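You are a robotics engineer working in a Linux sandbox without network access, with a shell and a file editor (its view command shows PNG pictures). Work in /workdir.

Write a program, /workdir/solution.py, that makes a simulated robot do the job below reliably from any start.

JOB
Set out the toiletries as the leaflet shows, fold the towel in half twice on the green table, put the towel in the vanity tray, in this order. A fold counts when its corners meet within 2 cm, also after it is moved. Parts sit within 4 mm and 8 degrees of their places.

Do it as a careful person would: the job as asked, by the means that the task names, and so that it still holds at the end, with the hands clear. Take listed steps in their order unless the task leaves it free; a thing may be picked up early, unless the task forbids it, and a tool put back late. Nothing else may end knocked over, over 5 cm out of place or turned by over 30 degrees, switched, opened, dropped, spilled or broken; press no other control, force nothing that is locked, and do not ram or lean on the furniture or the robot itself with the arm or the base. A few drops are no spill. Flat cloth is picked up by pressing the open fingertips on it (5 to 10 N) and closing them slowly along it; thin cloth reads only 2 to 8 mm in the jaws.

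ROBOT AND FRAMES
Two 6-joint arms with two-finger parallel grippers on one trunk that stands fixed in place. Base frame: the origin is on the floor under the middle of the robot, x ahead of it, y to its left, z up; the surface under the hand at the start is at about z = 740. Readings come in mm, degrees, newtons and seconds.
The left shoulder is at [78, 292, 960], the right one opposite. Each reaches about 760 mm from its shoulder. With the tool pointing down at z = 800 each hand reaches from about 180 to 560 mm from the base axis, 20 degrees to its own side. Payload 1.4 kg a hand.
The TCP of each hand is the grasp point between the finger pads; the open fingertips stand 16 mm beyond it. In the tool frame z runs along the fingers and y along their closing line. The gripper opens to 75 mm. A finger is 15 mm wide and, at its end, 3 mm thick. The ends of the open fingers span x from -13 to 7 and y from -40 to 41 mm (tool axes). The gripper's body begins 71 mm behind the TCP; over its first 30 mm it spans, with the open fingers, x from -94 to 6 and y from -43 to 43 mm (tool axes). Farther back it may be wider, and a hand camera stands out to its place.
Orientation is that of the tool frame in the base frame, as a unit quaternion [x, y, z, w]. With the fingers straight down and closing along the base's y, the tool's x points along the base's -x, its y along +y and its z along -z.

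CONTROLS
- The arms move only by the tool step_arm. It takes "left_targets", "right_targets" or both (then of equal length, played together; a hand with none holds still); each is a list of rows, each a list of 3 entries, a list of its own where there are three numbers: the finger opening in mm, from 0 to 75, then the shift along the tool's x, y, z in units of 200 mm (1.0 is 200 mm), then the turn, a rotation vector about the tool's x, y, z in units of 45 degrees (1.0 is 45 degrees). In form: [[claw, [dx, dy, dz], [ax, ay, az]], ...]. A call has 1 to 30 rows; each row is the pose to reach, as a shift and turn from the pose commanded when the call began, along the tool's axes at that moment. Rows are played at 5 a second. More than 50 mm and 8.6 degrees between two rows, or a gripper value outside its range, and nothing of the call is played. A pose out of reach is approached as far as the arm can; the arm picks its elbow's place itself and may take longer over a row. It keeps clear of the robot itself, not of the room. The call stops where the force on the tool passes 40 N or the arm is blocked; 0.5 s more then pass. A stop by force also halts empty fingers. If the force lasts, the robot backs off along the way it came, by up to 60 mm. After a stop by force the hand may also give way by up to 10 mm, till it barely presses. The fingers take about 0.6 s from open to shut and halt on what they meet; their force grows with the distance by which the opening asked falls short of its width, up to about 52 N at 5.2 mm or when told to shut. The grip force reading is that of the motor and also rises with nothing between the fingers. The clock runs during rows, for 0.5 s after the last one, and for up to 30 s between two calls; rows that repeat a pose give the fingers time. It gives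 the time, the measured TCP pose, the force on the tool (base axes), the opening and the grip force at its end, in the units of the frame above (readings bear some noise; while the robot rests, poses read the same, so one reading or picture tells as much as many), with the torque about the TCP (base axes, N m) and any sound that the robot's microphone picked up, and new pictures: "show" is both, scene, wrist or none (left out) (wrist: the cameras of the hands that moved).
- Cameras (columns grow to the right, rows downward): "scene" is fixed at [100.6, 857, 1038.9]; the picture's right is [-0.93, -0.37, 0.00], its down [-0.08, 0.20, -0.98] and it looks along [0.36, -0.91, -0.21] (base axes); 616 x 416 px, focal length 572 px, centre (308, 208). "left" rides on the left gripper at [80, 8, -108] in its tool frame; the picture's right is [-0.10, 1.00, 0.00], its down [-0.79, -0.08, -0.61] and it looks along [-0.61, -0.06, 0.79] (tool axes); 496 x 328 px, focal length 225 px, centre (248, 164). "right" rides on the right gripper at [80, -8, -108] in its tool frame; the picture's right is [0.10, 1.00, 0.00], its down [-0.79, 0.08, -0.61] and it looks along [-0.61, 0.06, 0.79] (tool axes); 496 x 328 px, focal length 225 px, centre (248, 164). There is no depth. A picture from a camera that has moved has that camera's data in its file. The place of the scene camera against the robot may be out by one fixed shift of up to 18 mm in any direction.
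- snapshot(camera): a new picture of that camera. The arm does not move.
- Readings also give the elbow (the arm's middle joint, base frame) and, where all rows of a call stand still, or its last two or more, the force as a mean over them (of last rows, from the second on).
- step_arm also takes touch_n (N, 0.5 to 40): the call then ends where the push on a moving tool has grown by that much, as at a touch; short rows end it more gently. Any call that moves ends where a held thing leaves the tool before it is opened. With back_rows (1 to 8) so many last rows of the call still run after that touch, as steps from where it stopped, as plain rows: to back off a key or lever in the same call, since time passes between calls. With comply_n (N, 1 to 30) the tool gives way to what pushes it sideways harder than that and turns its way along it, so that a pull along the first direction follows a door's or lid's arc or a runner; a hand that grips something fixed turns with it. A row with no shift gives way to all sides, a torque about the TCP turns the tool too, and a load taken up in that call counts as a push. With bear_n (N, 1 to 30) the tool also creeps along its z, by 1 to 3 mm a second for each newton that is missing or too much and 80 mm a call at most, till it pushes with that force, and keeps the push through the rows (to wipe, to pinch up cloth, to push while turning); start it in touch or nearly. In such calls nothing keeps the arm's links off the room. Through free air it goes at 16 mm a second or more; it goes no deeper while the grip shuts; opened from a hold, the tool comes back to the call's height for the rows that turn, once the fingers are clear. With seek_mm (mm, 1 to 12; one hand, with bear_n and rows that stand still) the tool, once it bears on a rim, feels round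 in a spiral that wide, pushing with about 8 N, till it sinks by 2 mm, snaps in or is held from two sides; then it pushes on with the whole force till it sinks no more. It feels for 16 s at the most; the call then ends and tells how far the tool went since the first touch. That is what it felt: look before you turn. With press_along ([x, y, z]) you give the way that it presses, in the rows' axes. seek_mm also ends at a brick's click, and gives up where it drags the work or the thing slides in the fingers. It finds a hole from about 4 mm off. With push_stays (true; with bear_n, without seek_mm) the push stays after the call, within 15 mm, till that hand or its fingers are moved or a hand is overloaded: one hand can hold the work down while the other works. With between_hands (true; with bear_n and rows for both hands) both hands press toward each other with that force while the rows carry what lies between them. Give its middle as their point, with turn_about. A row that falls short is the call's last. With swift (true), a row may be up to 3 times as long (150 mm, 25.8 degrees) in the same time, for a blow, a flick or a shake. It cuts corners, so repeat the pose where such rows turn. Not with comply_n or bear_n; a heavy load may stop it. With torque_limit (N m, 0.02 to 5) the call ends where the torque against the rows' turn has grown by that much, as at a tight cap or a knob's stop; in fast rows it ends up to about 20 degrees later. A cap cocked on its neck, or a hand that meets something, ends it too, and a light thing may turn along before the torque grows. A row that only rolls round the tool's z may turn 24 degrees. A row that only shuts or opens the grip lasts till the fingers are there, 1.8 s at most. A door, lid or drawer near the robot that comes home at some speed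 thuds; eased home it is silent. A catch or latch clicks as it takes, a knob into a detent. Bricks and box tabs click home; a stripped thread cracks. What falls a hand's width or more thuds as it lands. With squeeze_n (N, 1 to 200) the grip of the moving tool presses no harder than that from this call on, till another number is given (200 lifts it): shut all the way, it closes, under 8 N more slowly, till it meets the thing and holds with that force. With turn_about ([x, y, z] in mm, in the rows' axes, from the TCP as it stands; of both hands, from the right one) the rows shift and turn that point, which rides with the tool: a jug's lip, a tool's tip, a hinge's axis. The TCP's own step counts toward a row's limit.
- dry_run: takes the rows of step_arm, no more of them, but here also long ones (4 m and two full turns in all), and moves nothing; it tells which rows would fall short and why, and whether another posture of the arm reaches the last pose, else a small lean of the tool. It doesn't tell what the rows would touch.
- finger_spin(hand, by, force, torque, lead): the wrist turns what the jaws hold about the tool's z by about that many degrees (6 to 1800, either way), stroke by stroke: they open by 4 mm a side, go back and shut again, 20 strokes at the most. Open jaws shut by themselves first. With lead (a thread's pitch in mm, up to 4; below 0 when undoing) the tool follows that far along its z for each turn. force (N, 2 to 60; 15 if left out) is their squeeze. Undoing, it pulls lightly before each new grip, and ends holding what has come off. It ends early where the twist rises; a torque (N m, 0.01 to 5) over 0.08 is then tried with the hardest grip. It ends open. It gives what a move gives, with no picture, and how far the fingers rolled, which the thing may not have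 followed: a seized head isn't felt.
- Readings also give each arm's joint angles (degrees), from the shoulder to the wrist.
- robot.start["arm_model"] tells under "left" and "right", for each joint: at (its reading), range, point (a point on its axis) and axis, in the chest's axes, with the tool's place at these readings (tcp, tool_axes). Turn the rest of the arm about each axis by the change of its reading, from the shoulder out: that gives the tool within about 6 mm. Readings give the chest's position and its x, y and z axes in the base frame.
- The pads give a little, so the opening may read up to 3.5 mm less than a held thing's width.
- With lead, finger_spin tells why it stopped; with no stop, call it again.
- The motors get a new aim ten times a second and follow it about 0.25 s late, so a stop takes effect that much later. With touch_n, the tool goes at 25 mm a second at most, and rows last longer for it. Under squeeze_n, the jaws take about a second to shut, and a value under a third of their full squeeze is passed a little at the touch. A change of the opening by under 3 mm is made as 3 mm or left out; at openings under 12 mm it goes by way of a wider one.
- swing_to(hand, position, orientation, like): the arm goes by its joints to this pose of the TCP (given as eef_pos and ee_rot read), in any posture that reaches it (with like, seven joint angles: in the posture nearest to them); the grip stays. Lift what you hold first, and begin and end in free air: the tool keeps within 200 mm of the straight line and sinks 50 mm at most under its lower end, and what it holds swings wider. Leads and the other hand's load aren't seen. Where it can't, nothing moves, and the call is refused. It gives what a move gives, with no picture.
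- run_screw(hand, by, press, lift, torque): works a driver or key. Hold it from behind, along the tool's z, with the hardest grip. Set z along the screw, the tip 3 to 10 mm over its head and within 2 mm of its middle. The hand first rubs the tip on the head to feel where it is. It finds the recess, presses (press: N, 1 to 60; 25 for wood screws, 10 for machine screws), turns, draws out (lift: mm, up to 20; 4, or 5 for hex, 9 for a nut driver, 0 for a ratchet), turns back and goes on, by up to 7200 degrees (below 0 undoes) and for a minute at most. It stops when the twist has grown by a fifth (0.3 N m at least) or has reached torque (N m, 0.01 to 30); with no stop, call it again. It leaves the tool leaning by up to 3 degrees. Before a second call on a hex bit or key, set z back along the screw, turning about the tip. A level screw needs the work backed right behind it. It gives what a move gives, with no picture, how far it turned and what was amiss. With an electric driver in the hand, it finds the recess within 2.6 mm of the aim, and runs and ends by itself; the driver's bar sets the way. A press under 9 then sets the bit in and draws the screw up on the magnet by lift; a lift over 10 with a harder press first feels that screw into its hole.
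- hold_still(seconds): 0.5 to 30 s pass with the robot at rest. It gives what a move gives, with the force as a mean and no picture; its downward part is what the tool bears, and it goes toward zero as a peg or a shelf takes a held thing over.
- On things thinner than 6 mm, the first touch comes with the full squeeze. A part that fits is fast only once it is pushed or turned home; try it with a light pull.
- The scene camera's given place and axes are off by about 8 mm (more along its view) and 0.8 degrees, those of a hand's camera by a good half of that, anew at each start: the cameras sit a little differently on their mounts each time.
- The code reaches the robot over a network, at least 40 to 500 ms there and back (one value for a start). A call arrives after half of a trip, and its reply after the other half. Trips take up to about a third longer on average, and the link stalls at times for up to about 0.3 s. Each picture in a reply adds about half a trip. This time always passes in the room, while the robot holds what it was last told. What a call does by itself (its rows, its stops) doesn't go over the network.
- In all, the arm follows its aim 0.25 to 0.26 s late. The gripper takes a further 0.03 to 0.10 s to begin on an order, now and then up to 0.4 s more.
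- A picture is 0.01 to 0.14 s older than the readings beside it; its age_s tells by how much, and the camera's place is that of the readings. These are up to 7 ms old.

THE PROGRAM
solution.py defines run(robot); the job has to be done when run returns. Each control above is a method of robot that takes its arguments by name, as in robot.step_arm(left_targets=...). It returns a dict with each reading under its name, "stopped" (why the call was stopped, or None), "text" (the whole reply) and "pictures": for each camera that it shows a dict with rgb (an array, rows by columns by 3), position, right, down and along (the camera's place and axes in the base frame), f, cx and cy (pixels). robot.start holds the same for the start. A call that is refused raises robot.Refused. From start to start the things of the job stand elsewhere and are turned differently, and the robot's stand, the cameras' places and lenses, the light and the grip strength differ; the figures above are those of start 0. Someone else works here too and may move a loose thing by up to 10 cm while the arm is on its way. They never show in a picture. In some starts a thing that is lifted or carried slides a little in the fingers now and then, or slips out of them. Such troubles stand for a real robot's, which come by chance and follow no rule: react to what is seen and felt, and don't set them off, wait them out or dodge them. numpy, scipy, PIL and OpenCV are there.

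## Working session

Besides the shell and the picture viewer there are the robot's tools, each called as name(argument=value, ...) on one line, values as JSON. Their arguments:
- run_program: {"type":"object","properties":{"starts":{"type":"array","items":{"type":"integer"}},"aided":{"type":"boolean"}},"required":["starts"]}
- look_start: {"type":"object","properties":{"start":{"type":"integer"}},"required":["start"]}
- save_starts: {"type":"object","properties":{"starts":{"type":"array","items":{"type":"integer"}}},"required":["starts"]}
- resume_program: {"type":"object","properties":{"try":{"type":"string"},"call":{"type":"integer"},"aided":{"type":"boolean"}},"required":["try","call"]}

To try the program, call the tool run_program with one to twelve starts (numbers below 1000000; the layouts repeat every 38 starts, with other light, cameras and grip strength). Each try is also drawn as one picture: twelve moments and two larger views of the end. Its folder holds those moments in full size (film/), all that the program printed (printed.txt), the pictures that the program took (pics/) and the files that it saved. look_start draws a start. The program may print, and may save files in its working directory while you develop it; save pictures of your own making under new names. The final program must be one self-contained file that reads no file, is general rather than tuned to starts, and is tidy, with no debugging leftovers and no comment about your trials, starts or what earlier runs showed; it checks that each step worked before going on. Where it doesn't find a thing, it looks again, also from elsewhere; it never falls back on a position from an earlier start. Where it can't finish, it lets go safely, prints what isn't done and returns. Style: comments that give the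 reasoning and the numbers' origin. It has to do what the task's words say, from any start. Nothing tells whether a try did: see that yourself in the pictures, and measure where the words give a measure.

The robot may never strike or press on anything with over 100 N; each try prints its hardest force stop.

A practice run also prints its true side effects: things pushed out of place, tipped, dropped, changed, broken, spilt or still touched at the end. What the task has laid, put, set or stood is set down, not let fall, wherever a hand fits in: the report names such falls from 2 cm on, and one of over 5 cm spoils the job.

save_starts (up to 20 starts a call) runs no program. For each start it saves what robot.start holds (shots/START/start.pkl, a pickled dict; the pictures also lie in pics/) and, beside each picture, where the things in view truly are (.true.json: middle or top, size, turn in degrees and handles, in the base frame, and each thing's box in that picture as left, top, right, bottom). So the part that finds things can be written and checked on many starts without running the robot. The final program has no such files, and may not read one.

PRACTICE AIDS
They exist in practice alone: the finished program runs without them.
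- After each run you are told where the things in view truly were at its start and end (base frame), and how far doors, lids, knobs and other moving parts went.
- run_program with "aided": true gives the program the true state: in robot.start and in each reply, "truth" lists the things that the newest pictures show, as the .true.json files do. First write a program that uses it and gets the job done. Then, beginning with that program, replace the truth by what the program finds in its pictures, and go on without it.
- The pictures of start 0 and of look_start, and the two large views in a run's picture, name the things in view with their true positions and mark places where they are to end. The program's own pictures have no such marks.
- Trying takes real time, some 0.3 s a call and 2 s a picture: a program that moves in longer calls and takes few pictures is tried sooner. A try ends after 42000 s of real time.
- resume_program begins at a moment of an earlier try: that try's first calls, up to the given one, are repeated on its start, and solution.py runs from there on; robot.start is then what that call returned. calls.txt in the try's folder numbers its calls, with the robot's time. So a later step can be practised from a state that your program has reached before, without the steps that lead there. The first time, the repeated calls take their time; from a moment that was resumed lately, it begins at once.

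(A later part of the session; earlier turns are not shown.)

```bash
cd /workdir && cat src/00_head.py src/10_arm.py
```

```text
"""Set out the toiletries, fold the towel twice and lay it in the vanity tray.

Lengths are in mm and angles in degrees, in the base frame unless said otherwise.
"""
from collections import namedtuple
from contextlib import suppress

import cv2
import numpy as np
from scipy import ndimage
from scipy.spatial.transform import Rotation

TABLE_Z = 740.0
UP = np.array([0.0, 0.0, 1.0])
OPEN = 75.0
TIP = 16.0  # the fingertips stand this far beyond the TCP


class Failure(Exception):
    """A step did not work."""


class Slipped(Failure):
    """The hand has lost what it held."""


# ---------------------------------------------------------------- geometry

def turn(degrees):
    """Rotation matrices for rotation vectors."""
    return Rotation.from_rotvec(np.radians(degrees)).as_matrix()


def turn_of(matrix):
    """Rotation vectors for rotation matrices."""
    return np.degrees(Rotation.from_matrix(matrix).as_rotvec())


def tool(yaw, pitch=0.0, roll=0.0):
    """Tool axes. With no pitch the fingers point down and the camera looks
    toward `yaw`; pitch swings the fingertips out that way."""
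    angles = np.stack(np.broadcast_arrays(yaw, -np.asarray(pitch), roll), -1)
    return Rotation.from_euler("ZYX", angles, degrees=True).as_matrix() @ np.diag([-1.0, 1.0, -1.0])


def align(a, b):
    """The smallest rotation that turns the unit vector a into b."""
    axis = np.cross(a, b)
    return turn(unit(axis) * np.degrees(np.arctan2(norm(axis), np.dot(a, b))))


def heading(yaw):
    """Level unit vectors."""
    yaw = np.radians(yaw)
    return np.stack([np.cos(yaw), np.sin(yaw), 0 * yaw], -1)


def bearing(v):
    return np.degrees(np.arctan2(v[..., 1], v[..., 0]))


def wrap(angle, period=360.0):
    return (angle + period / 2) % period - period / 2


def norm(v):
    return np.linalg.norm(v, axis=-1)


def unit(v):
    return v / (norm(v)[..., None] + 1e-9)


def at(xy, z):
    """The given points, moved to height z."""
    xy = np.asarray(xy, float)[..., :2]
    return np.concatenate([xy, np.broadcast_to(z, xy.shape[:-1])[..., None]], -1)


def grid(*axes):
    return np.stack(np.meshgrid(*axes, indexing="ij"), -1)


def between(rows, places):
    """Rows read off at fractional places."""
    return np.stack([np.interp(places, np.arange(len(rows)), column) for column in np.transpose(rows)], -1)


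def apply(R, v):
    """R @ v for stacks of matrices and vectors."""
    return np.einsum("...ij,...j->...i", R, v)


# ---------------------------------------------------------------- the arms

# A joint trails its command by this much, as friction holds it against its soft drive.
DRAG = np.array([0.26, 0.72, 0.55, 0.48, 0.38, 0.33])
# The drives' stiffness, N mm per degree.
STIFFNESS = np.array([1300.0, 1300.0, 1300.0, 250.0, 250.0, 250.0])
# Half the play between motor and link. Gravity takes it up in the three pitch joints.
PLAY = np.array([0.12, 0.0, 0.0, 0.0, 0.08, 0.0])
# Hand drawn in before its own shoulder, fingers down, high over the table.
PARKED = np.array([0.0, 2.0, 98.0, 80.0, 90.0, 0.0])
# What the arm's controller keeps the hand out of: a column under each shoulder, and the plate
# that both stand on (its upper front corner).
COLUMN_RADIUS, COLUMN_TOP, PLINTH = 70.0, 960.0, np.array([163.0, 425.0, 858.0])
# The corners of the open fingertips that stand highest in a hand picture (tool axes).
TIP_MARKS = np.array([[7.0, -39.25, 14.0], [7.0, 39.25, 14.0]])


class Arm:
    """Kinematics of one arm, as read and as calibrated, and its present state."""

    def __init__(self, name, start):
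        model, picture = start["arm_model"][name], start["pictures"][name]
        chest, axes = np.array(start["chest position"]), np.array(start["chest axes"])
        self.name = name
        self.joints = [i for i, axis in enumerate(model["axis"]) if np.any(axis)]
        self.q0 = np.array(model["at"])[self.joints]
        self.low, self.high = np.array(model["range"])[self.joints].T
        self.points = np.array(model["point"])[self.joints] @ axes + chest
        self.axes = unit(np.array(model["axis"])[self.joints] @ axes)
        self.p0 = np.array(model["tcp"]) @ axes + chest
        self.R0 = turn(turn_of((np.array(model["tool_axes"]) @ axes).T))
        self.eye = self.R0.T @ (picture["position"] - self.p0)
        self.eye_axes = self.R0.T @ camera_axes(picture)
        self.base = self.points[0]
        # Joint offsets (6), shift of the whole arm (3), the camera's turn (3) and shift (3) on its mount.
        self.errors = np.zeros(15)
        self.q = self.q0.copy()
        self.command = self.q0.copy()
        self.slack = np.zeros(6)
        self.gap = self.opening = OPEN  # as asked and as read
        self.force = np.zeros(3)
        self.white = table_colour(picture["rgb"])

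    def chain(self, q):
        """TCP, tool axes, joint points and joint axes for rows of joint angles."""
        q = np.atleast_2d(q)
        R, t, points, axes = np.tile(np.eye(3), (len(q), 1, 1)), 0.0, [], []
        for i in range(6):
            points.append(R @ self.points[i] + t)
            axes.append(R @ self.axes[i])
            R = R @ turn(np.outer(q[:, i] - self.q0[i], self.axes[i]))
            t = points[i] - R @ self.points[i]
        return R @ self.p0 + t, R @ self.R0, np.stack(points, 1), np.stack(axes, 1)

    def jacobian(self, q):
        """Shift of the TCP and turn of the tool per degree of each joint."""
        p, _, points, axes = self.chain(q)
        return np.concatenate([np.radians(np.cross(axes, p[:, None] - points)), axes], 2).transpose(0, 2, 1)

    def lean(self, q):
        """What to add to the commands for each newton that the hand is to press down."""
        return -np.degrees(self.jacobian(q)[:, 2]) / STIFFNESS

    def pose(self, q=None):
        """Where the hand truly is at these motor angles (by default, now)."""
        q = self.q + self.slack if q is None else q
        links = q + self.errors[:6]
        links[..., 1] += 0.25 * np.sin(np.radians(q[..., 1]))  # the arm bends as it leans out
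        p, R = self.chain(links)[:2]
        p = p + self.errors[6:9]
        return (p, R) if q.ndim > 1 else (p[0], R[0])

    def mount(self):
        """The camera's true place and axes in the tool frame."""
        return self.eye + self.errors[12:], turn(self.errors[9:12]) @ self.eye_axes

    def camera(self, p, R):
        eye, axes = self.mount()
        return p + R @ eye, R @ axes

    def solve(self, p, R, seed=None, margin=2.0):
        """Motor angles that truly bring the hand to the poses, and whether they do."""
        single = np.ndim(p) == 1 and np.ndim(R) == 2
        n = max(len(np.atleast_2d(p)), R.size // 9)
        p, R = np.broadcast_to(p, (n, 3)), np.broadcast_to(R, (n, 3, 3))
        if seed is None:
            seed = np.tile([0.0, 25.0, 80.0, 50.0, 90.0, 0.0], (n, 1))
            azimuth = bearing(p + R @ [-44.0, 0.0, -167.0] - self.base)  # of the wrist's middle
            seed[:, 0] = self.axes[0, 2] * azimuth
            seed[:, 5] = self.axes[0, 2] * wrap(azimuth + 90 - bearing(R[:, :, 1]))
        q, miss = self.converge(np.broadcast_to(seed, (n, 6)), p, R, 3.0, margin)
        reached = miss < 0.5
        if not reached.all():  # then the place matters more than the tilt
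            q[~reached] = self.converge(q[~reached], p[~reached], R[~reached], 0.3, margin)[0]
        reached &= self.elbow_room(q) > 2 * margin
        return (q[0], reached[0]) if single else (q, reached)

    def elbow_room(self, q):
        """For rows of angles, how far the hand stays from the robot's own body."""
        (p, R), balls = self.chain(q)[:2], hand_balls(60.0)
        centres = p[:, None] + balls[:, :3] @ R.transpose(0, 2, 1)
        column = norm(at(centres - self.base, np.maximum(centres[..., 2] - COLUMN_TOP, 0))) - COLUMN_RADIUS
        plinth = norm(np.maximum(np.maximum(centres, centres * [1, -1, 1]) - PLINTH, 0))
        return (np.minimum(column, plinth) - balls[:, 3]).min(1)

    def converge(self, q, p, R, mm_per_degree, margin):
        """Damped Newton steps within the joints' ranges. Returns the angles and what they miss by."""
        weight = np.repeat([1, mm_per_degree], 3)
        low, high = self.low + margin, self.high - margin
        low[2] = 20 + margin  # the elbow is straight at 14 degrees
        for _ in range(14):
            now_p, now_R = self.pose(q)
            miss = np.c_[p - now_p, turn_of(R @ now_R.transpose(0, 2, 1))] * weight
            if np.abs(miss).max() < 0.01:
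                break
            J = self.jacobian(q + self.errors[:6]) * weight[:, None]
            for _ in range(2):  # the second time without the joints that push against their stops
                Jt = J.transpose(0, 2, 1)
                step = np.linalg.solve(Jt @ J + 0.02 * np.eye(6), Jt @ miss[..., None])[..., 0]
                J = J * ~(((q <= low) & (step < 0)) | ((q >= high) & (step > 0)))[:, None]
            q = np.clip(q + step / np.maximum(1, np.abs(step).max(1, keepdims=True) / 25), low, high)
        return np.array(q), norm(miss)

    def read(self, reply):
        """Take over a reply. Joints are read to 0.1 degrees, a millimetre at the
        hand; the finer reading of the TCP sharpens them."""
        q = np.array(reply[self.name + "_joint angles"])[self.joints]
        J = self.jacobian(q)[0, :3]
        miss = reply[self.name + "_eef_pos"] - self.chain(q)[0][0]
        self.follow(q + np.linalg.solve(J.T @ J + 10 * np.eye(6), J.T @ miss))
        self.opening = reply[self.name + "_finger_gap"]
        self.force = np.array(reply[self.name + "_wrist_force"])

    def follow(self, q):
        self.slack = np.clip(self.slack - (q - self.q), -PLAY, PLAY)
        self.q = q


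def hand_balls(gap):
    """Balls (x, y, z, radius in tool axes) that fill out the fingers, the gripper and its camera."""
    finger = [(0, 2, 10, 6), (0, 4, -5, 7), (-14, 4, -5, 7), (-3, 7, -24, 11), (-26, 7, -24, 11),
              (-8, 11, -50, 16), (-40, 10, -52, 16), (-78, 8, -62, 16)]
    balls = [(x, side * (gap / 2 + y), z, r) for x, y, z, r in finger for side in (-1, 1)]
    balls += [(x, y, -84, 22) for x in (-16, -44, -74) for y in (-24, 24)]
    balls += [(-44, 0, -130, 38), (-44, 0, -185, 38), (-100, 0, -185, 48),
              (10, 0, -120, 10), (35, 0, -120, 10), (60, 0, -120, 10), (88, 0, -118, 17)]
    return np.array(balls, float)


class Body:
    """Moves the arms and takes their pictures."""

    def __init__(self, robot):
        self.robot = robot
        self.left, self.right = self.arms = [Arm(name, robot.start) for name in ("left", "right")]

    def call(self, control, **arguments):
        reply = getattr(self.robot, control)(**arguments)
        for arm in self.arms:
            arm.read(reply)
        return reply

    def anchor(self, arm):
        """Rows count from the commanded pose, which no reading gives. Command the present pose
        outright, so that it is known from here on."""
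        p, R = self.chain_pose(arm)
        like = np.zeros(7)
        like[arm.joints] = arm.command = arm.q.copy()
        try:
            self.call("swing_to", hand=arm.name, position=p.tolist(),
                      orientation=Rotation.from_matrix(R).as_quat().tolist(), like=like.tolist())
        except self.robot.Refused as refusal:  #dbg
            note("anchor refused", refusal)  #dbg
        except self.robot.Refused:
            pass  # the reading is then the best guess

    @staticmethod
    def chain_pose(arm):
        p, R = arm.chain(arm.q)[:2]
        return p[0], R[0]

    def play(self, tracks, **options):
        """Send rows of commanded joint angles and openings, {arm: (angles, gaps)}."""
        tracks, before = split_long_rows(tracks), {arm: arm.gap for arm in tracks}
        for first in range(0, max(len(angles) for angles, _ in tracks.values()), 30):
            targets = {}
            for arm, (angles, gaps) in tracks.items():
                angles, gaps = angles[first:first + 30], gaps[first:first + 30]
                p, R = arm.chain(np.r_[[arm.command], angles])[:2]
                shifts, turns = (p[1:] - p[0]) @ R[0] / 200, turn_of(R[0].T @ R[1:]) / 45
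                targets[arm.name + "_targets"] = [[float(np.clip(g, 0, OPEN)), s.tolist(), t.tolist()]
                                                  for g, s, t in zip(gaps, shifts, turns)]
            reply = self.call("step_arm", **targets, **options)
            for arm, (angles, _) in tracks.items():
                arm.command, arm.gap = angles[:first + 30][-1], targets[arm.name + "_targets"][-1][0]
            if reply["stopped"]:
                note("STOPPED", reply["stopped"])  #dbg
                for arm in tracks:
                    self.anchor(arm)
                    if before[arm] > 0:  # the fingers have halted too
                        arm.gap = arm.opening
                raise (Slipped if "left the tool" in reply["stopped"] else Failure)(reply["stopped"])
            for arm in tracks:
                if arm.name + " hand out of reach" in reply["text"]:
                    short = norm(arm.pose(arm.command)[0] - arm.pose()[0])
                    self.anchor(arm)
                    if short > 15:
                        raise Failure("the %s arm did not get to its goal" % arm.name)

    def track(self, tracks, press=0.0, **options):
        """Lead the joints along rows of angles, commanding each ahead by its drag."""
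        commands = {}
        for arm, (angles, gaps) in tracks.items():
            lead, leads = np.clip(arm.command - arm.q, -DRAG, DRAG), []
            for q in angles:
                lead = np.clip(lead + 12 * (q - arm.q), -DRAG, DRAG)
                leads.append(lead)
                arm.follow(q)
            commands[arm] = (angles + leads + press * arm.lean(angles), gaps)
        self.play(commands, **options)

    def move_all(self, paths, speed=150.0, **options):
        """Move hands together in straight lines through {arm: [(p, R) or (p, R, gap), ...]}."""
        knots, spans = {}, 1e-3
        for arm, path in paths.items():
            p, R = (np.array([now] + [knot[i] for knot in path]) for i, now in enumerate(arm.pose()))
            gaps = [arm.gap]
            for knot in path:
                gaps.append(knot[2] if len(knot) > 2 else gaps[-1])
            turns = turn_of(R[1:] @ R[:-1].transpose(0, 2, 1))
            knots[arm] = p, R, turns, gaps
            spans = np.maximum(spans, np.maximum(norm(np.diff(p, axis=0)) / speed, norm(turns) / 30))
        share = timing(spans)
        leg = np.minimum(share.astype(int), len(spans) - 1)
        part = (share - leg)[:, None]
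        tracks = {}
        for arm, (p, R, turns, gaps) in knots.items():
            angles, reached = arm.solve(p[leg] + part * (p[leg + 1] - p[leg]), turn(part * turns[leg]) @ R[leg], arm.q)
            if norm(arm.pose(angles)[0] - p[leg] - part * (p[leg + 1] - p[leg])).max() > 2: note("unreached rows", arm.name, int((~reached).sum()), len(reached), p[-1])  #dbg
            tracks[arm] = angles, np.interp(share, np.arange(len(gaps)), gaps)
        self.track(tracks, **options)

    def move(self, arm, *path, **options):
        self.move_all({arm: path}, **options)

    def swing(self, goals, speed=190.0):
        """Move by the joints to {arm: angles}, or through rows of them. That stays in reach all the way."""
        stops, spans = {arm: np.vstack([arm.q, q]) for arm, q in goals.items()}, 1e-3
        for arm, q in stops.items():
            p, R = arm.pose(between(q, np.linspace(0, len(q) - 1, 10 * len(q) - 9)))
            steps = np.maximum(norm(np.diff(p, axis=0)) / speed, norm(turn_of(R[1:] @ R[:-1].transpose(0, 2, 1))) / 32)
            spans = np.maximum(spans, 10 * steps.reshape(-1, 10).max(1))
        self.track({arm: (between(q, timing(spans)), arm.gap) for arm, q in stops.items()})

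    def nudge(self, arm, tip, goal):
        """A small step of a point of the tool toward a goal. Any joint that turns back sticks and then jumps, so
        only the shoulder and the wrist are used: on the way down they keep their direction."""
        (p, R), J, fine = arm.pose(), arm.jacobian(arm.q)[0], [1, 3, 4]
        step, lead = np.zeros(6), arm.command - arm.q
        step[fine] = np.linalg.solve((J[:3] + np.radians(np.cross(J[3:].T, R @ tip)).T)[:, fine], goal - p - R @ tip)
        pull = np.sign(step) * np.clip(np.sign(step) * lead, 0.7 * DRAG, 1.3 * DRAG)
        lead = np.where(np.abs(step) > 0.09, step + pull, np.clip(lead, -0.5 * DRAG, 0.5 * DRAG))
        self.play({arm: ((arm.q + lead)[None], arm.gap)})
        p, R = arm.pose()
        return p + R @ tip

    def lower(self, arm, tip, goal):
        """Let a point of the tool down to a goal, in steps so short that the soft arm presses with 3 N at most.
        Returns where the point has got to."""
        step = np.clip(-2.5 * arm.jacobian(arm.q)[0, 2] @ arm.lean(arm.q)[0], 4, 9)
        halts, point = 0, arm.pose()[0] + arm.pose()[1] @ tip
        while halts < 2 and point[2] > goal[2] + 0.5:
            before, point = point, self.nudge(arm, tip, at(goal, max(point[2] - step, goal[2] - 2.5)))
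            halts += point[2] > before[2] - 1.2
            note("    lower", point - goal)  #dbg
        return point

    def grip(self, arm, gap, rows=1, press=0.0, **options):
        """Work the fingers, over that many rows, with the arm at rest or first made to press down (N)."""
        gaps = np.r_[[arm.gap] * (2 if press else 0), np.linspace(arm.gap, gap, rows + 1)[1:]]
        leans = np.outer(np.linspace(0.7, 1, len(gaps)), press * arm.lean(arm.q))
        self.play({arm: (arm.command + leans, gaps)}, **options)

    def lift_hands(self):
        for arm in self.arms:
            p, R = arm.pose()
            if p[2] < TABLE_Z + 90:
                self.move(arm, (at(p, TABLE_Z + 130), R), speed=100)

    def look(self, arm):
        self.call("hold_still", seconds=0.5)  # a picture is older than its pose, so the arm must be at rest
        return View(arm, self.robot.snapshot(camera=arm.name)["pictures"][arm.name])


def split_long_rows(tracks):
    """Put in rows wherever a step would come near the limit of 50 mm and 8.6 degrees."""
    rows, parts = {}, 1
    for arm, (angles, gaps) in tracks.items():
        rows[arm] = np.c_[np.r_[[arm.command], angles], np.r_[arm.gap, np.broadcast_to(gaps, len(angles))]]
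        p, R = arm.chain(rows[arm][:, :6])[:2]
        sizes = np.maximum(norm(np.diff(p, axis=0)) / 48, norm(turn_of(R[1:] @ R[:-1].transpose(0, 2, 1))) / 7.6)
        parts = np.maximum(parts, np.ceil(sizes).astype(int))
    for arm, r in rows.items():
        rows[arm] = np.concatenate([np.linspace(a, b, n + 1)[1:] for a, b, n in zip(r, r[1:], parts)])
    return {arm: (r[:, :6], r[:, 6]) for arm, r in rows.items()}


def timing(spans):
    """How far along legs of these durations (s) each row is, easing in and out over two rows."""
    ends = np.r_[0, np.cumsum(spans)]
    steps = np.convolve(np.ones(int(np.ceil(5 * ends[-1]))), [1, 2, 1])
    return np.interp(np.cumsum(steps) / steps.sum() * ends[-1], ends, np.arange(len(ends)))
```

```bash
cd /workdir && cat src/20_view.py src/40_room.py
```

```text
# ---------------------------------------------------------------- pictures

def camera_axes(picture):
    return turn(turn_of(np.c_[picture["right"], picture["down"], picture["along"]]))


def log_colour(rgb):
    """log(red / green) and log(blue / green): these hardly change in a shadow."""
    logs = np.log(cv2.GaussianBlur(rgb.astype(np.float32), (0, 0), 0.8) + 3)
    return logs[..., 0] - logs[..., 1], logs[..., 2] - logs[..., 1]


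def table_colour(rgb):
    """The table's colour in one camera. All colours are measured against it,
    which takes out the cast of that camera and of the light."""
    red, blue = log_colour(rgb)
    green = (red + blue < -0.18) & (red < 0.04) & (red > -0.4) & (blue > -0.45) & (rgb[..., 1] > 45)
    return np.array([np.median(red[green]), np.median(blue[green])]) if green.any() else np.array([-0.19, -0.17])


class View:
    """One hand picture with the calibrated pose of its camera."""

    def __init__(self, arm, picture):
        self.arm, self.opening = arm, arm.opening
        self.f, self.middle = picture["f"], np.array([picture["cx"], picture["cy"]]) - 0.5
        self.size = np.array(picture["rgb"].shape[1::-1])
        self.rgb = picture["rgb"] * np.exp([-arm.white[0], 0, -arm.white[1]]).astype(np.float32)
        self.light = self.rgb.mean(2)
        self.red, self.blue = log_colour(self.rgb)
        # The picture's own pose is given more finely than the joint readings.
        R = camera_axes(picture) @ arm.eye_axes.T
        read_p, read_R = arm.chain(arm.q)[:2]
        miss = np.r_[picture["position"] - R @ arm.eye - read_p[0], turn_of(R @ read_R[0].T)]
        self.q = arm.q + np.linalg.solve(arm.jacobian(arm.q)[0], miss) + arm.slack
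        self.place()

    def place(self):
        """Work out the camera's pose and what its own hand hides, by the present calibration."""
        self.eye, self.axes = self.arm.camera(*self.arm.pose(self.q))
        finger = np.array([(7, 0, 15), (7, 3, 15), (-6, 0, 16), (6, 24, -60), (6, 28, -72), (6, 19, -45),
                           (6, 0, -72), (-94, 0, -58), (-94, 24, -72)], float)
        parts = [(finger + [0, self.opening / 2, 0]) * [1, side, 1] for side in (-1, 1)]
        parts.append(grid([-94.0, 6.0], [-45.0, 45.0], [-100.0, -63.0]).reshape(-1, 3))
        hand = np.zeros(self.light.shape, np.uint8)
        for part in parts:
            cv2.fillConvexPoly(hand, cv2.convexHull(np.rint(self.project(part, *self.arm.mount())).astype(np.int32)), 1)
        self.free = cv2.dilate(hand, np.ones((5, 5), np.uint8)) == 0

    def project(self, points, eye=None, axes=None):
        local = (points - self.eye) @ self.axes if eye is None else (points - eye) @ axes
        return local[..., :2] / np.maximum(local[..., 2:], 1) * self.f + self.middle

    def rays(self, pixels):
        return at((pixels - self.middle) / self.f, 1.0) @ self.axes.T

    def hit(self, pixels, z):
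        """Where the pixels' rays meet the level z."""
        rays = self.rays(pixels)
        return self.eye + rays * ((z - self.eye[2]) / np.minimum(rays[..., 2:], -1e-3))

    def sample(self, image, points):
        """What an image of this view shows at points in the room (0 outside the picture)."""
        return pick(image, self.project(points))

    def table(self, darkest=14):
        return self.free & (self.red < 0.11) & (self.red + self.blue < 0.16) & (self.light > darkest)

    def wood(self):
        return self.free & (self.red > 0.37) & (self.blue < -0.08)


def pick(image, pixels):
    columns, rows = np.reshape(pixels, (-1, 2)).T
    return ndimage.map_coordinates(np.asarray(image, np.float32), [rows, columns], order=1).reshape(pixels.shape[:-1])


def strongest(slopes, offsets):
    """For each row of slopes across an edge: where it peaks, to a fraction of a step, and how high."""
    rows, i = np.arange(len(slopes)), slopes[:, 1:-1].argmax(1) + 1
    before, peak, after = slopes[rows, i - 1], slopes[rows, i], slopes[rows, i + 1]
    fraction = np.clip(0.5 * (before - after) / (before - 2 * peak + after - 1e-9), -0.5, 0.5)
    proper = (peak >= np.maximum(before, after)) & (np.minimum(before, after) > 0)
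    return offsets[i] + fraction * (offsets[1] - offsets[0]), peak * proper


# ---------------------------------------------------------------- the room

CRUISE = 900.0  # a hand at this height passes over everything on the table but the leaflet
NO_LOAD = np.zeros((0, 4))


class Chart:
    """A grid of square cells on the level, for maps."""

    def __init__(self, low, high, step):
        self.low, self.step = np.array(low[:2], float), step
        self.cells = grid(np.arange(low[0], high[0], step), np.arange(low[1], high[1], step))

    def read(self, image, points):
        return pick(image, ((points[..., :2] - self.low) / self.step)[..., ::-1])

    def hull(self, mask):
        corners = cv2.convexHull(np.argwhere(mask)[:, ::-1].astype(np.int32))
        return cv2.fillConvexPoly(np.zeros(mask.shape, np.uint8), corners, 1) > 0

    def depth(self, mask):
        """How far each cell lies inside the mask; below zero outside."""
        return (ndimage.distance_transform_edt(mask) - ndimage.distance_transform_edt(~mask)
                + np.where(mask, -0.5, 0.5)) * self.step


def largest(mask):
    labels = ndimage.label(mask)[0]
    return labels == np.bincount(labels.ravel(), minlength=2)[1:].argmax() + 1


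class Room:
    """Where the table is, what stands on it, and how the hands get about without meeting anything."""

    def __init__(self, body, tray, views):
        self.body, self.tray = body, tray
        self.chart = Chart([-400, -850], [1300, 1300], 5.0)
        self.green = self.seen = 0
        self.things = {}  # name: balls (x, y, z, radius)
        self.add(views)
        for arm in body.arms:  # look on toward the table's ends, as far as the way is known to be free
            for swung in (-20, -45, -70, -95):
                q = PARKED + [swung, 0, 0, 0, 0, 0]
                p, R = arm.pose(q)
                if self.clearance(arm, p, R) < 20 or self.chart.read(self.table, p - 250 * R[:, 0]) < 0:
                    break
                body.swing({arm: q})
                views.append(body.look(arm))
                self.add(views[-1:])

    def add(self, views):
        chart, cells = self.chart, at(self.chart.cells, TABLE_Z)
        for view in views:
            green = ndimage.binary_opening(view.table() & (np.hypot(view.red, view.blue) < 0.12), iterations=2)
            self.green = self.green + (view.sample(green, cells) > 0.5)
            self.seen = self.seen + (view.sample(view.free, cells) > 0.5)
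        own = self.tray.to_own(cells)[..., :2]
        tray = (np.abs(own) < TRAY_HALF + 4).all(-1)
        top = largest((self.green > 0) | tray)
        top = chart.hull(top & (self.green >= np.maximum(2, 0.8 * self.seen)))
        # Behind the tray, whatever hides the table is the leaflet's stand. Beyond the table there may be
        # walls, except on the robot's side.
        stand = top & (own[..., 0] > TRAY_HALF[0] + 4) & (self.green < np.maximum(1, 0.25 * self.seen))
        stand = ndimage.binary_opening(stand, np.ones((9, 9)))
        shoulders = np.min([norm(chart.cells - arm.base[:2]) for arm in self.body.arms], 0) < 130
        self.air, self.stand = chart.depth(chart.hull(top | shoulders)), chart.depth(stand)
        self.table = chart.depth(top & ~stand)
        self.place_tray(self.tray)

    def place_tray(self, tray):
        beside = (np.abs(tray.to_own(at(self.chart.cells, 0.0))[..., :2]) > TRAY_HALF + 4).any(-1)
        for balls in self.things.values():  # what is in the tray goes along with it
            if self.tray.ground(balls[0, :3]) > TABLE_Z:
                balls[:, :3] = tray.to_room(self.tray.to_own(balls[:, :3]))
        self.tray, self.bare = tray, self.chart.depth((self.table > 0) & beside)

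    def tray_astray(self, views):
        """Whether the views show table where the tray should be, or wood beside it."""
        ring = heading(np.arange(0, 360, 3.0))[:, :2]
        ring /= np.abs(ring).max(1, keepdims=True)
        inside, outside = (self.tray.to_room(at(ring * (TRAY_HALF + more), TABLE_Z + 12)) for more in (-8, 22))
        return any(view.sample(view.table(), inside).sum() + view.sample(view.wood(), outside).sum() > 14 for view in views)

    def look_at_tray(self):
        """The tray is loose. Take over a new place for it if a picture fits that clearly better. Returns the views."""
        tray, fits, views = self.tray, [], self.look(self.tray.to_room([-65, -45, TRAY_TOP]))
        for view in views:
            _, x, y, yaw = spot_tray(view)
            guess = Tray(x, y, tray.yaw + wrap(yaw - tray.yaw, 90))
            guess.filled = tray.filled
            fits += [TrayFit(view, tray, True, 0.3), TrayFit(view, guess, False, 0.3)]
        shifts = [norm(fit.tray().to_room(SEATS) - tray.to_room(SEATS)).max() for fit in fits]
        shift, fit = max(zip(shifts, fits), key=lambda pair: pair[1].count * (1.4 if pair[0] < 6 else 1))
        note("tray", [fit.count for fit in fits], np.array(shifts))  #dbg
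        if shift >= 6 and fit.count > 60:
            self.place_tray(fit.tray())
        return views

    def clearance(self, arm, p, R, gap=OPEN, ignore=(), load=NO_LOAD):
        """For each pose, how far the hand and its load stay from everything. The fingers may touch table and tray."""
        balls = np.r_[hand_balls(gap), load]
        centres, radii = p[..., None, :] + balls[:, :3] @ np.swapaxes(R, -1, -2), balls[:, 3]
        beside = norm(np.maximum(np.abs(self.tray.to_own(centres)) - [*TRAY_HALF, TRAY_TOP], 0))
        ground = np.minimum(beside, centres[..., 2] - TABLE_Z)
        stand = -self.chart.read(self.stand, centres - 0.4 * (centres[..., 2:] - TABLE_Z) * self.tray.axes[:, 0])  # it leans back
        room = np.minimum.reduce([self.chart.read(self.air, centres), stand, np.where(radii > 12, ground, np.inf)])
        other = placed_balls(self.body.left if arm is self.body.right else self.body.right)
        return (np.minimum(room, self.distance(centres, ignore, arms=other)) - radii).min(-1)

    def distance(self, points, ignore, **more):
        """From each point to the nearest of the things."""
        balls = np.concatenate([NO_LOAD] + [b for name, b in dict(self.things, **more).items() if name not in ignore])
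        return (norm(points[..., None, :] - balls[:, :3]) - balls[:, 3]).min(-1, initial=np.inf)

    def best_pose(self, arm, p, R, cost, gap=OPEN, ignore=(), margin=8.0, elbow=0.0):
        """The index of the cheapest of these poses that is clear and in reach with the elbow bent so far, or None."""
        p = np.broadcast_to(p, (len(R), 3))
        order = np.argsort(cost)
        for some in np.array_split(order, len(order) // 60 + 1):
            some = some[self.clearance(arm, p[some], R[some], gap, ignore) > margin]
            if len(some):
                q, reached = arm.solve(p[some], R[some], margin=5.0)
                for index in some[reached & (q[:, 2] > elbow)]:
                    return index
        return None

    def travel(self, arm, p, R, heights=(CRUISE, CRUISE + 60), **what):
        """Go to a pose: up, across at the lowest of the heights at which the way is clear, and down."""
        here, goal = arm.pose(), arm.solve(p, R)[0]
        far = norm((here[0] - p)[:2]) > 30 or norm(turn_of(here[1].T @ R)) > 20
        for height in heights:
            ends = [arm.solve(at(place, height), axes, q)[0] if far and place[2] < height else q
                    for place, axes, q in ((*here, arm.q), (p, R, goal))]
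            way = np.linspace(*ends, 30)[2:-2]
            if self.clearance(arm, *arm.pose(way), arm.gap, **what).min() > 8 and arm.elbow_room(way).min() > 4:
                break
        if norm(arm.pose(ends[0])[0] - here[0]) > 8:
            self.body.move(arm, arm.pose(ends[0]))
        self.body.swing({arm: np.array([ends[1], goal])})

    def look_at(self, arm, point, distance, side=0.0):
        """Take a picture of a point from as steeply above as the arm reaches, `side` degrees to the left of that."""
        yaw, pitch, lean, share = grid(np.arange(-45, 46, 15), np.arange(-15, 61, 5), [0, 0.5, 1],
                                       [0.8, 0.9, 1, 1.2]).reshape(-1, 4).T
        R = tool(bearing(point - arm.base) + yaw, pitch, -side * lean)
        # The line of sight through the middle of the strip that the fingers leave free: 17 degrees off the tool's z.
        p = point - apply(R, arm.mount()[0] + distance * share[:, None] * [-0.29, 0.0, 0.96])
        cost = np.abs(pitch + 12) + 0.7 * np.abs(yaw) + 80 * np.abs(share - 1) + (2 * abs(side) + 1) * (1 - lean)
        best = self.best_pose(arm, p, R, cost + 1e3 * (p[:, 2] < TABLE_Z + 60), arm.gap, margin=15.0)
        if best is None:
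            return None
        self.travel(arm, p[best], R[best])
        return self.body.look(arm)

    def look_over(self, view, spots, needs):
        """Take another picture like this one, from the posture that shows the most needed of these spots steeply."""
        arm = view.arm
        q = grid(np.arange(-100, 71, 14), [-25, -5, 15, 35], [45, 65, 85, 105], [50, 66, 82], [65, 90, 115],
                 np.arange(-105, 106, 35)).reshape(-1, 6).astype(float)
        p, R = arm.pose(q)
        eye, axes = arm.camera(p, R)
        shown = pick(ndimage.binary_erosion(view.free, iterations=8), view.project(spots, eye[:, None], axes)) > 0.9
        worth = (shown * unit(eye[:, None] - spots)[..., 2] / np.maximum(norm(eye[:, None] - spots), 300) ** 0.5) @ needs
        best = self.best_pose(arm, p, R, -worth * (p[:, 2] > TABLE_Z + 100) * (norm(eye - view.eye) > 100), arm.gap, margin=15.0)
        self.travel(arm, p[best], R[best])
        return self.body.look(arm)

    def nearer_arm(self, spot):
        return min(self.body.arms, key=lambda arm: norm(arm.base - spot))

    def look(self, spot):
        """Two pictures of a spot, from either side, by the nearer hand."""
        arm = self.nearer_arm(spot)
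        self.make_way(arm)
        if arm.gap:  # shut fingers hide least
            self.body.move(arm, (at(arm.pose()[0], max(CRUISE, arm.pose()[0][2])), arm.pose()[1]))
            self.body.grip(arm, 0)
        return list(filter(None, (self.look_at(arm, spot, 340, side) for side in (-15, 15))))

    def make_way(self, arm):
        self.park(*[other for other in self.body.arms if other is not arm])

    def park(self, *arms):
        """Draw the hands in, swung as far to their own sides as there is room."""
        for arm in arms:
            q = PARKED + np.outer(np.arange(-30, 21, 5), [1, 0, 0, 0, 0, 0])
            p, R = arm.pose(q)
            best = np.minimum(self.clearance(arm, p, R), 30).argmax()
            if np.abs(arm.q - q[best]).max() > 3:
                self.travel(arm, p[best], R[best])


def placed_balls(arm):
    """Balls that fill out a hand and its forearm where they are now."""
    (p, R), joints, balls = arm.pose(), arm.chain(arm.q)[2][0], hand_balls(arm.gap)
    balls = balls[(balls[:, 3] > 10) | (balls[:, 2] > 0)]
    return np.r_[np.c_[p + balls[:, :3] @ R.T, balls[:, 3] + 15], np.c_[np.linspace(joints[2], joints[3], 5), [65] * 5]]
```

```bash
cd /workdir && sed -n 355,366p src/60_towel.py && cat rp.py && grep -n "choose_site" -A22 exp/towel_v5.txt | head -60
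```

```text
            ends = self.near_side(corners)
            note("misses", norm(ends[:, None] - outline.rim).min(1))  #dbg
            flat = norm(ends[:, None] - outline.rim).min(1).max() < 12 and outline.cover > 0.93
            if flat or outline.cover > widest + 0.03:
                tired, widest = [], outline.cover
            worth, start, end = self.best_stroke(outline, corners, tired[-3:])
            if flat and worth < 5 + count and self.can_take(ends):
                note("SPREAD", ends)  #dbg
                return ends
            # The part of the near side that is a plain edge, short of anything tucked under at its ends.
            way = unit(ends[0] - ends[1])
            along = (outline.rim - ends[1])[norm(np.cross(outline.rim - ends[1], way)) < 12] @ way
"""offline helpers: load the sources and replay a logged try"""
import glob,pickle,sys,numpy as np,cv2
from PIL import Image
np.set_printoptions(linewidth=200,suppress=True,precision=2)
for _f in sorted(glob.glob('/workdir/src/[0-9]*.py')): exec(compile(open(_f).read(),_f,'exec'))
if 'run' not in globals(): run=None
exec(open('/workdir/src/dev.py').read())
NOTES=_NOTES
class End(BaseException): pass
def unpack(r):
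    return dict(r,pictures={k:dict(v,rgb=cv2.imdecode(v['rgb'],1)) for k,v in r['pictures'].items()})
def load(d): return pickle.load(open(glob.glob(f'/workdir/runs/{d}/log.pkl')[0],'rb'))
class Replay:
    class Refused(Exception): pass
    def __init__(s,d,stop=None): s.L=load(d); s.i=0; s.start=unpack(s.L[0][2]); s.stop=stop or len(s.L)
    def __getattr__(s,n):
        def f(**k):
            s.i+=1
            if s.i>=min(len(s.L),s.stop+1) or s.L[s.i][0]!=n: raise End(f'{s.i} {n}')
            r=s.L[s.i][2]
            if isinstance(r,str): raise s.Refused(r)
            return unpack(r)
        return f
def sheet(ims,out='v/a.png',cols=4,scale=1):
    ims=[cv2.resize(np.ascontiguousarray(i),None,fx=scale,fy=scale,interpolation=cv2.INTER_CUBIC if scale>1 else cv2.INTER_AREA) for i in ims]
    h=max(i.shape[0] for i in ims);w=max(i.shape[1] for i in ims)
    M=np.zeros((h*-(-len(ims)//cols),w*min(cols,len(ims)),3),np.uint8)
    for k,i in enumerate(ims): M[k//cols*h:k//cols*h+i.shape[0],k%cols*w:k%cols*w+i.shape[1]]=i
    Image.fromarray(M).save('/workdir/'+out)
def label(im,t):
    im=np.ascontiguousarray(im).copy(); cv2.putText(im,str(t),(4,14),0,0.5,(255,255,0)); return im
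def pics(d,lo=0,hi=10**9,cam=None):
    return [label(p['rgb'],f'{i} {c}') for i,(n,k,r) in enumerate(load(d)) if lo<=i<=hi and not isinstance(r,str) for c,p in unpack(r)['pictures'].items() if cam in(None,c)]
def views_of(d,lo=0,hi=10**9,cam=None):
    """{call: View} rebuilt from the state snapshots"""
    snaps,objs=pickle.load(open(f'/workdir/runs/{d}/state.pkl','rb')); out={}
    for i,(n,k,r) in enumerate(load(d)):
        if not lo<=i<=hi or isinstance(r,str) or i not in snaps: continue
        for c,p in unpack(r)['pictures'].items():
            if c=='scene' or cam not in(None,c): continue
            a=Arm.__new__(Arm); a.__dict__.update(snaps[i-1 if i-1 in snaps else i][c=='right']); a.errors=snaps[max(snaps)][c=='right']['errors']; out[i]=View(a,p); out[i].raw=p['rgb']
    return out
def tray_of(d):
    t=Tray(0,0,0); t.__dict__.update(pickle.load(open(f'/workdir/runs/{d}/state.pkl','rb'))[1]['tray'][1]); return t
def truth_at(d,call):
    _T.clear()
    for n,k,r in load(d)[:call+1]:
        if not isinstance(r,str): _keep(dict(r,pictures={}))
def room_of(d):
    room=Room.__new__(Room); room.__dict__.update(pickle.load(open(f'/workdir/runs/{d}/state.pkl','rb'))[1]['room'][1]); room.tray=tray_of(d); room.chart=Chart([-400, -850], [1300, 1300], 5.0); room.things={}
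    snaps=pickle.load(open(f'/workdir/runs/{d}/state.pkl','rb'))[0]
    body=Body.__new__(Body); body.arms=[]
    for s in snaps[max(snaps)]:
        a=Arm.__new__(Arm); a.__dict__.update(s); body.arms.append(a)
    body.left,body.right=body.arms; room.body=body
    return room
def crops(d,lo,hi=10**9,cols=5,scale=1,box=(60,330,150,450)):
    out=[]
    for i,(n,k,r) in enumerate(load(d)):
        if lo<=i<=hi and not isinstance(r,str):
            for c,p in unpack(r)['pictures'].items():
                out.append(label(cv2.resize(p['rgb'][box[0]:box[1],box[2]:box[3]],(260,220)) if c=='scene' else p['rgb'][:220,118:378],f'{i} {c}'))
    sheet(out,cols=cols,scale=scale)
```

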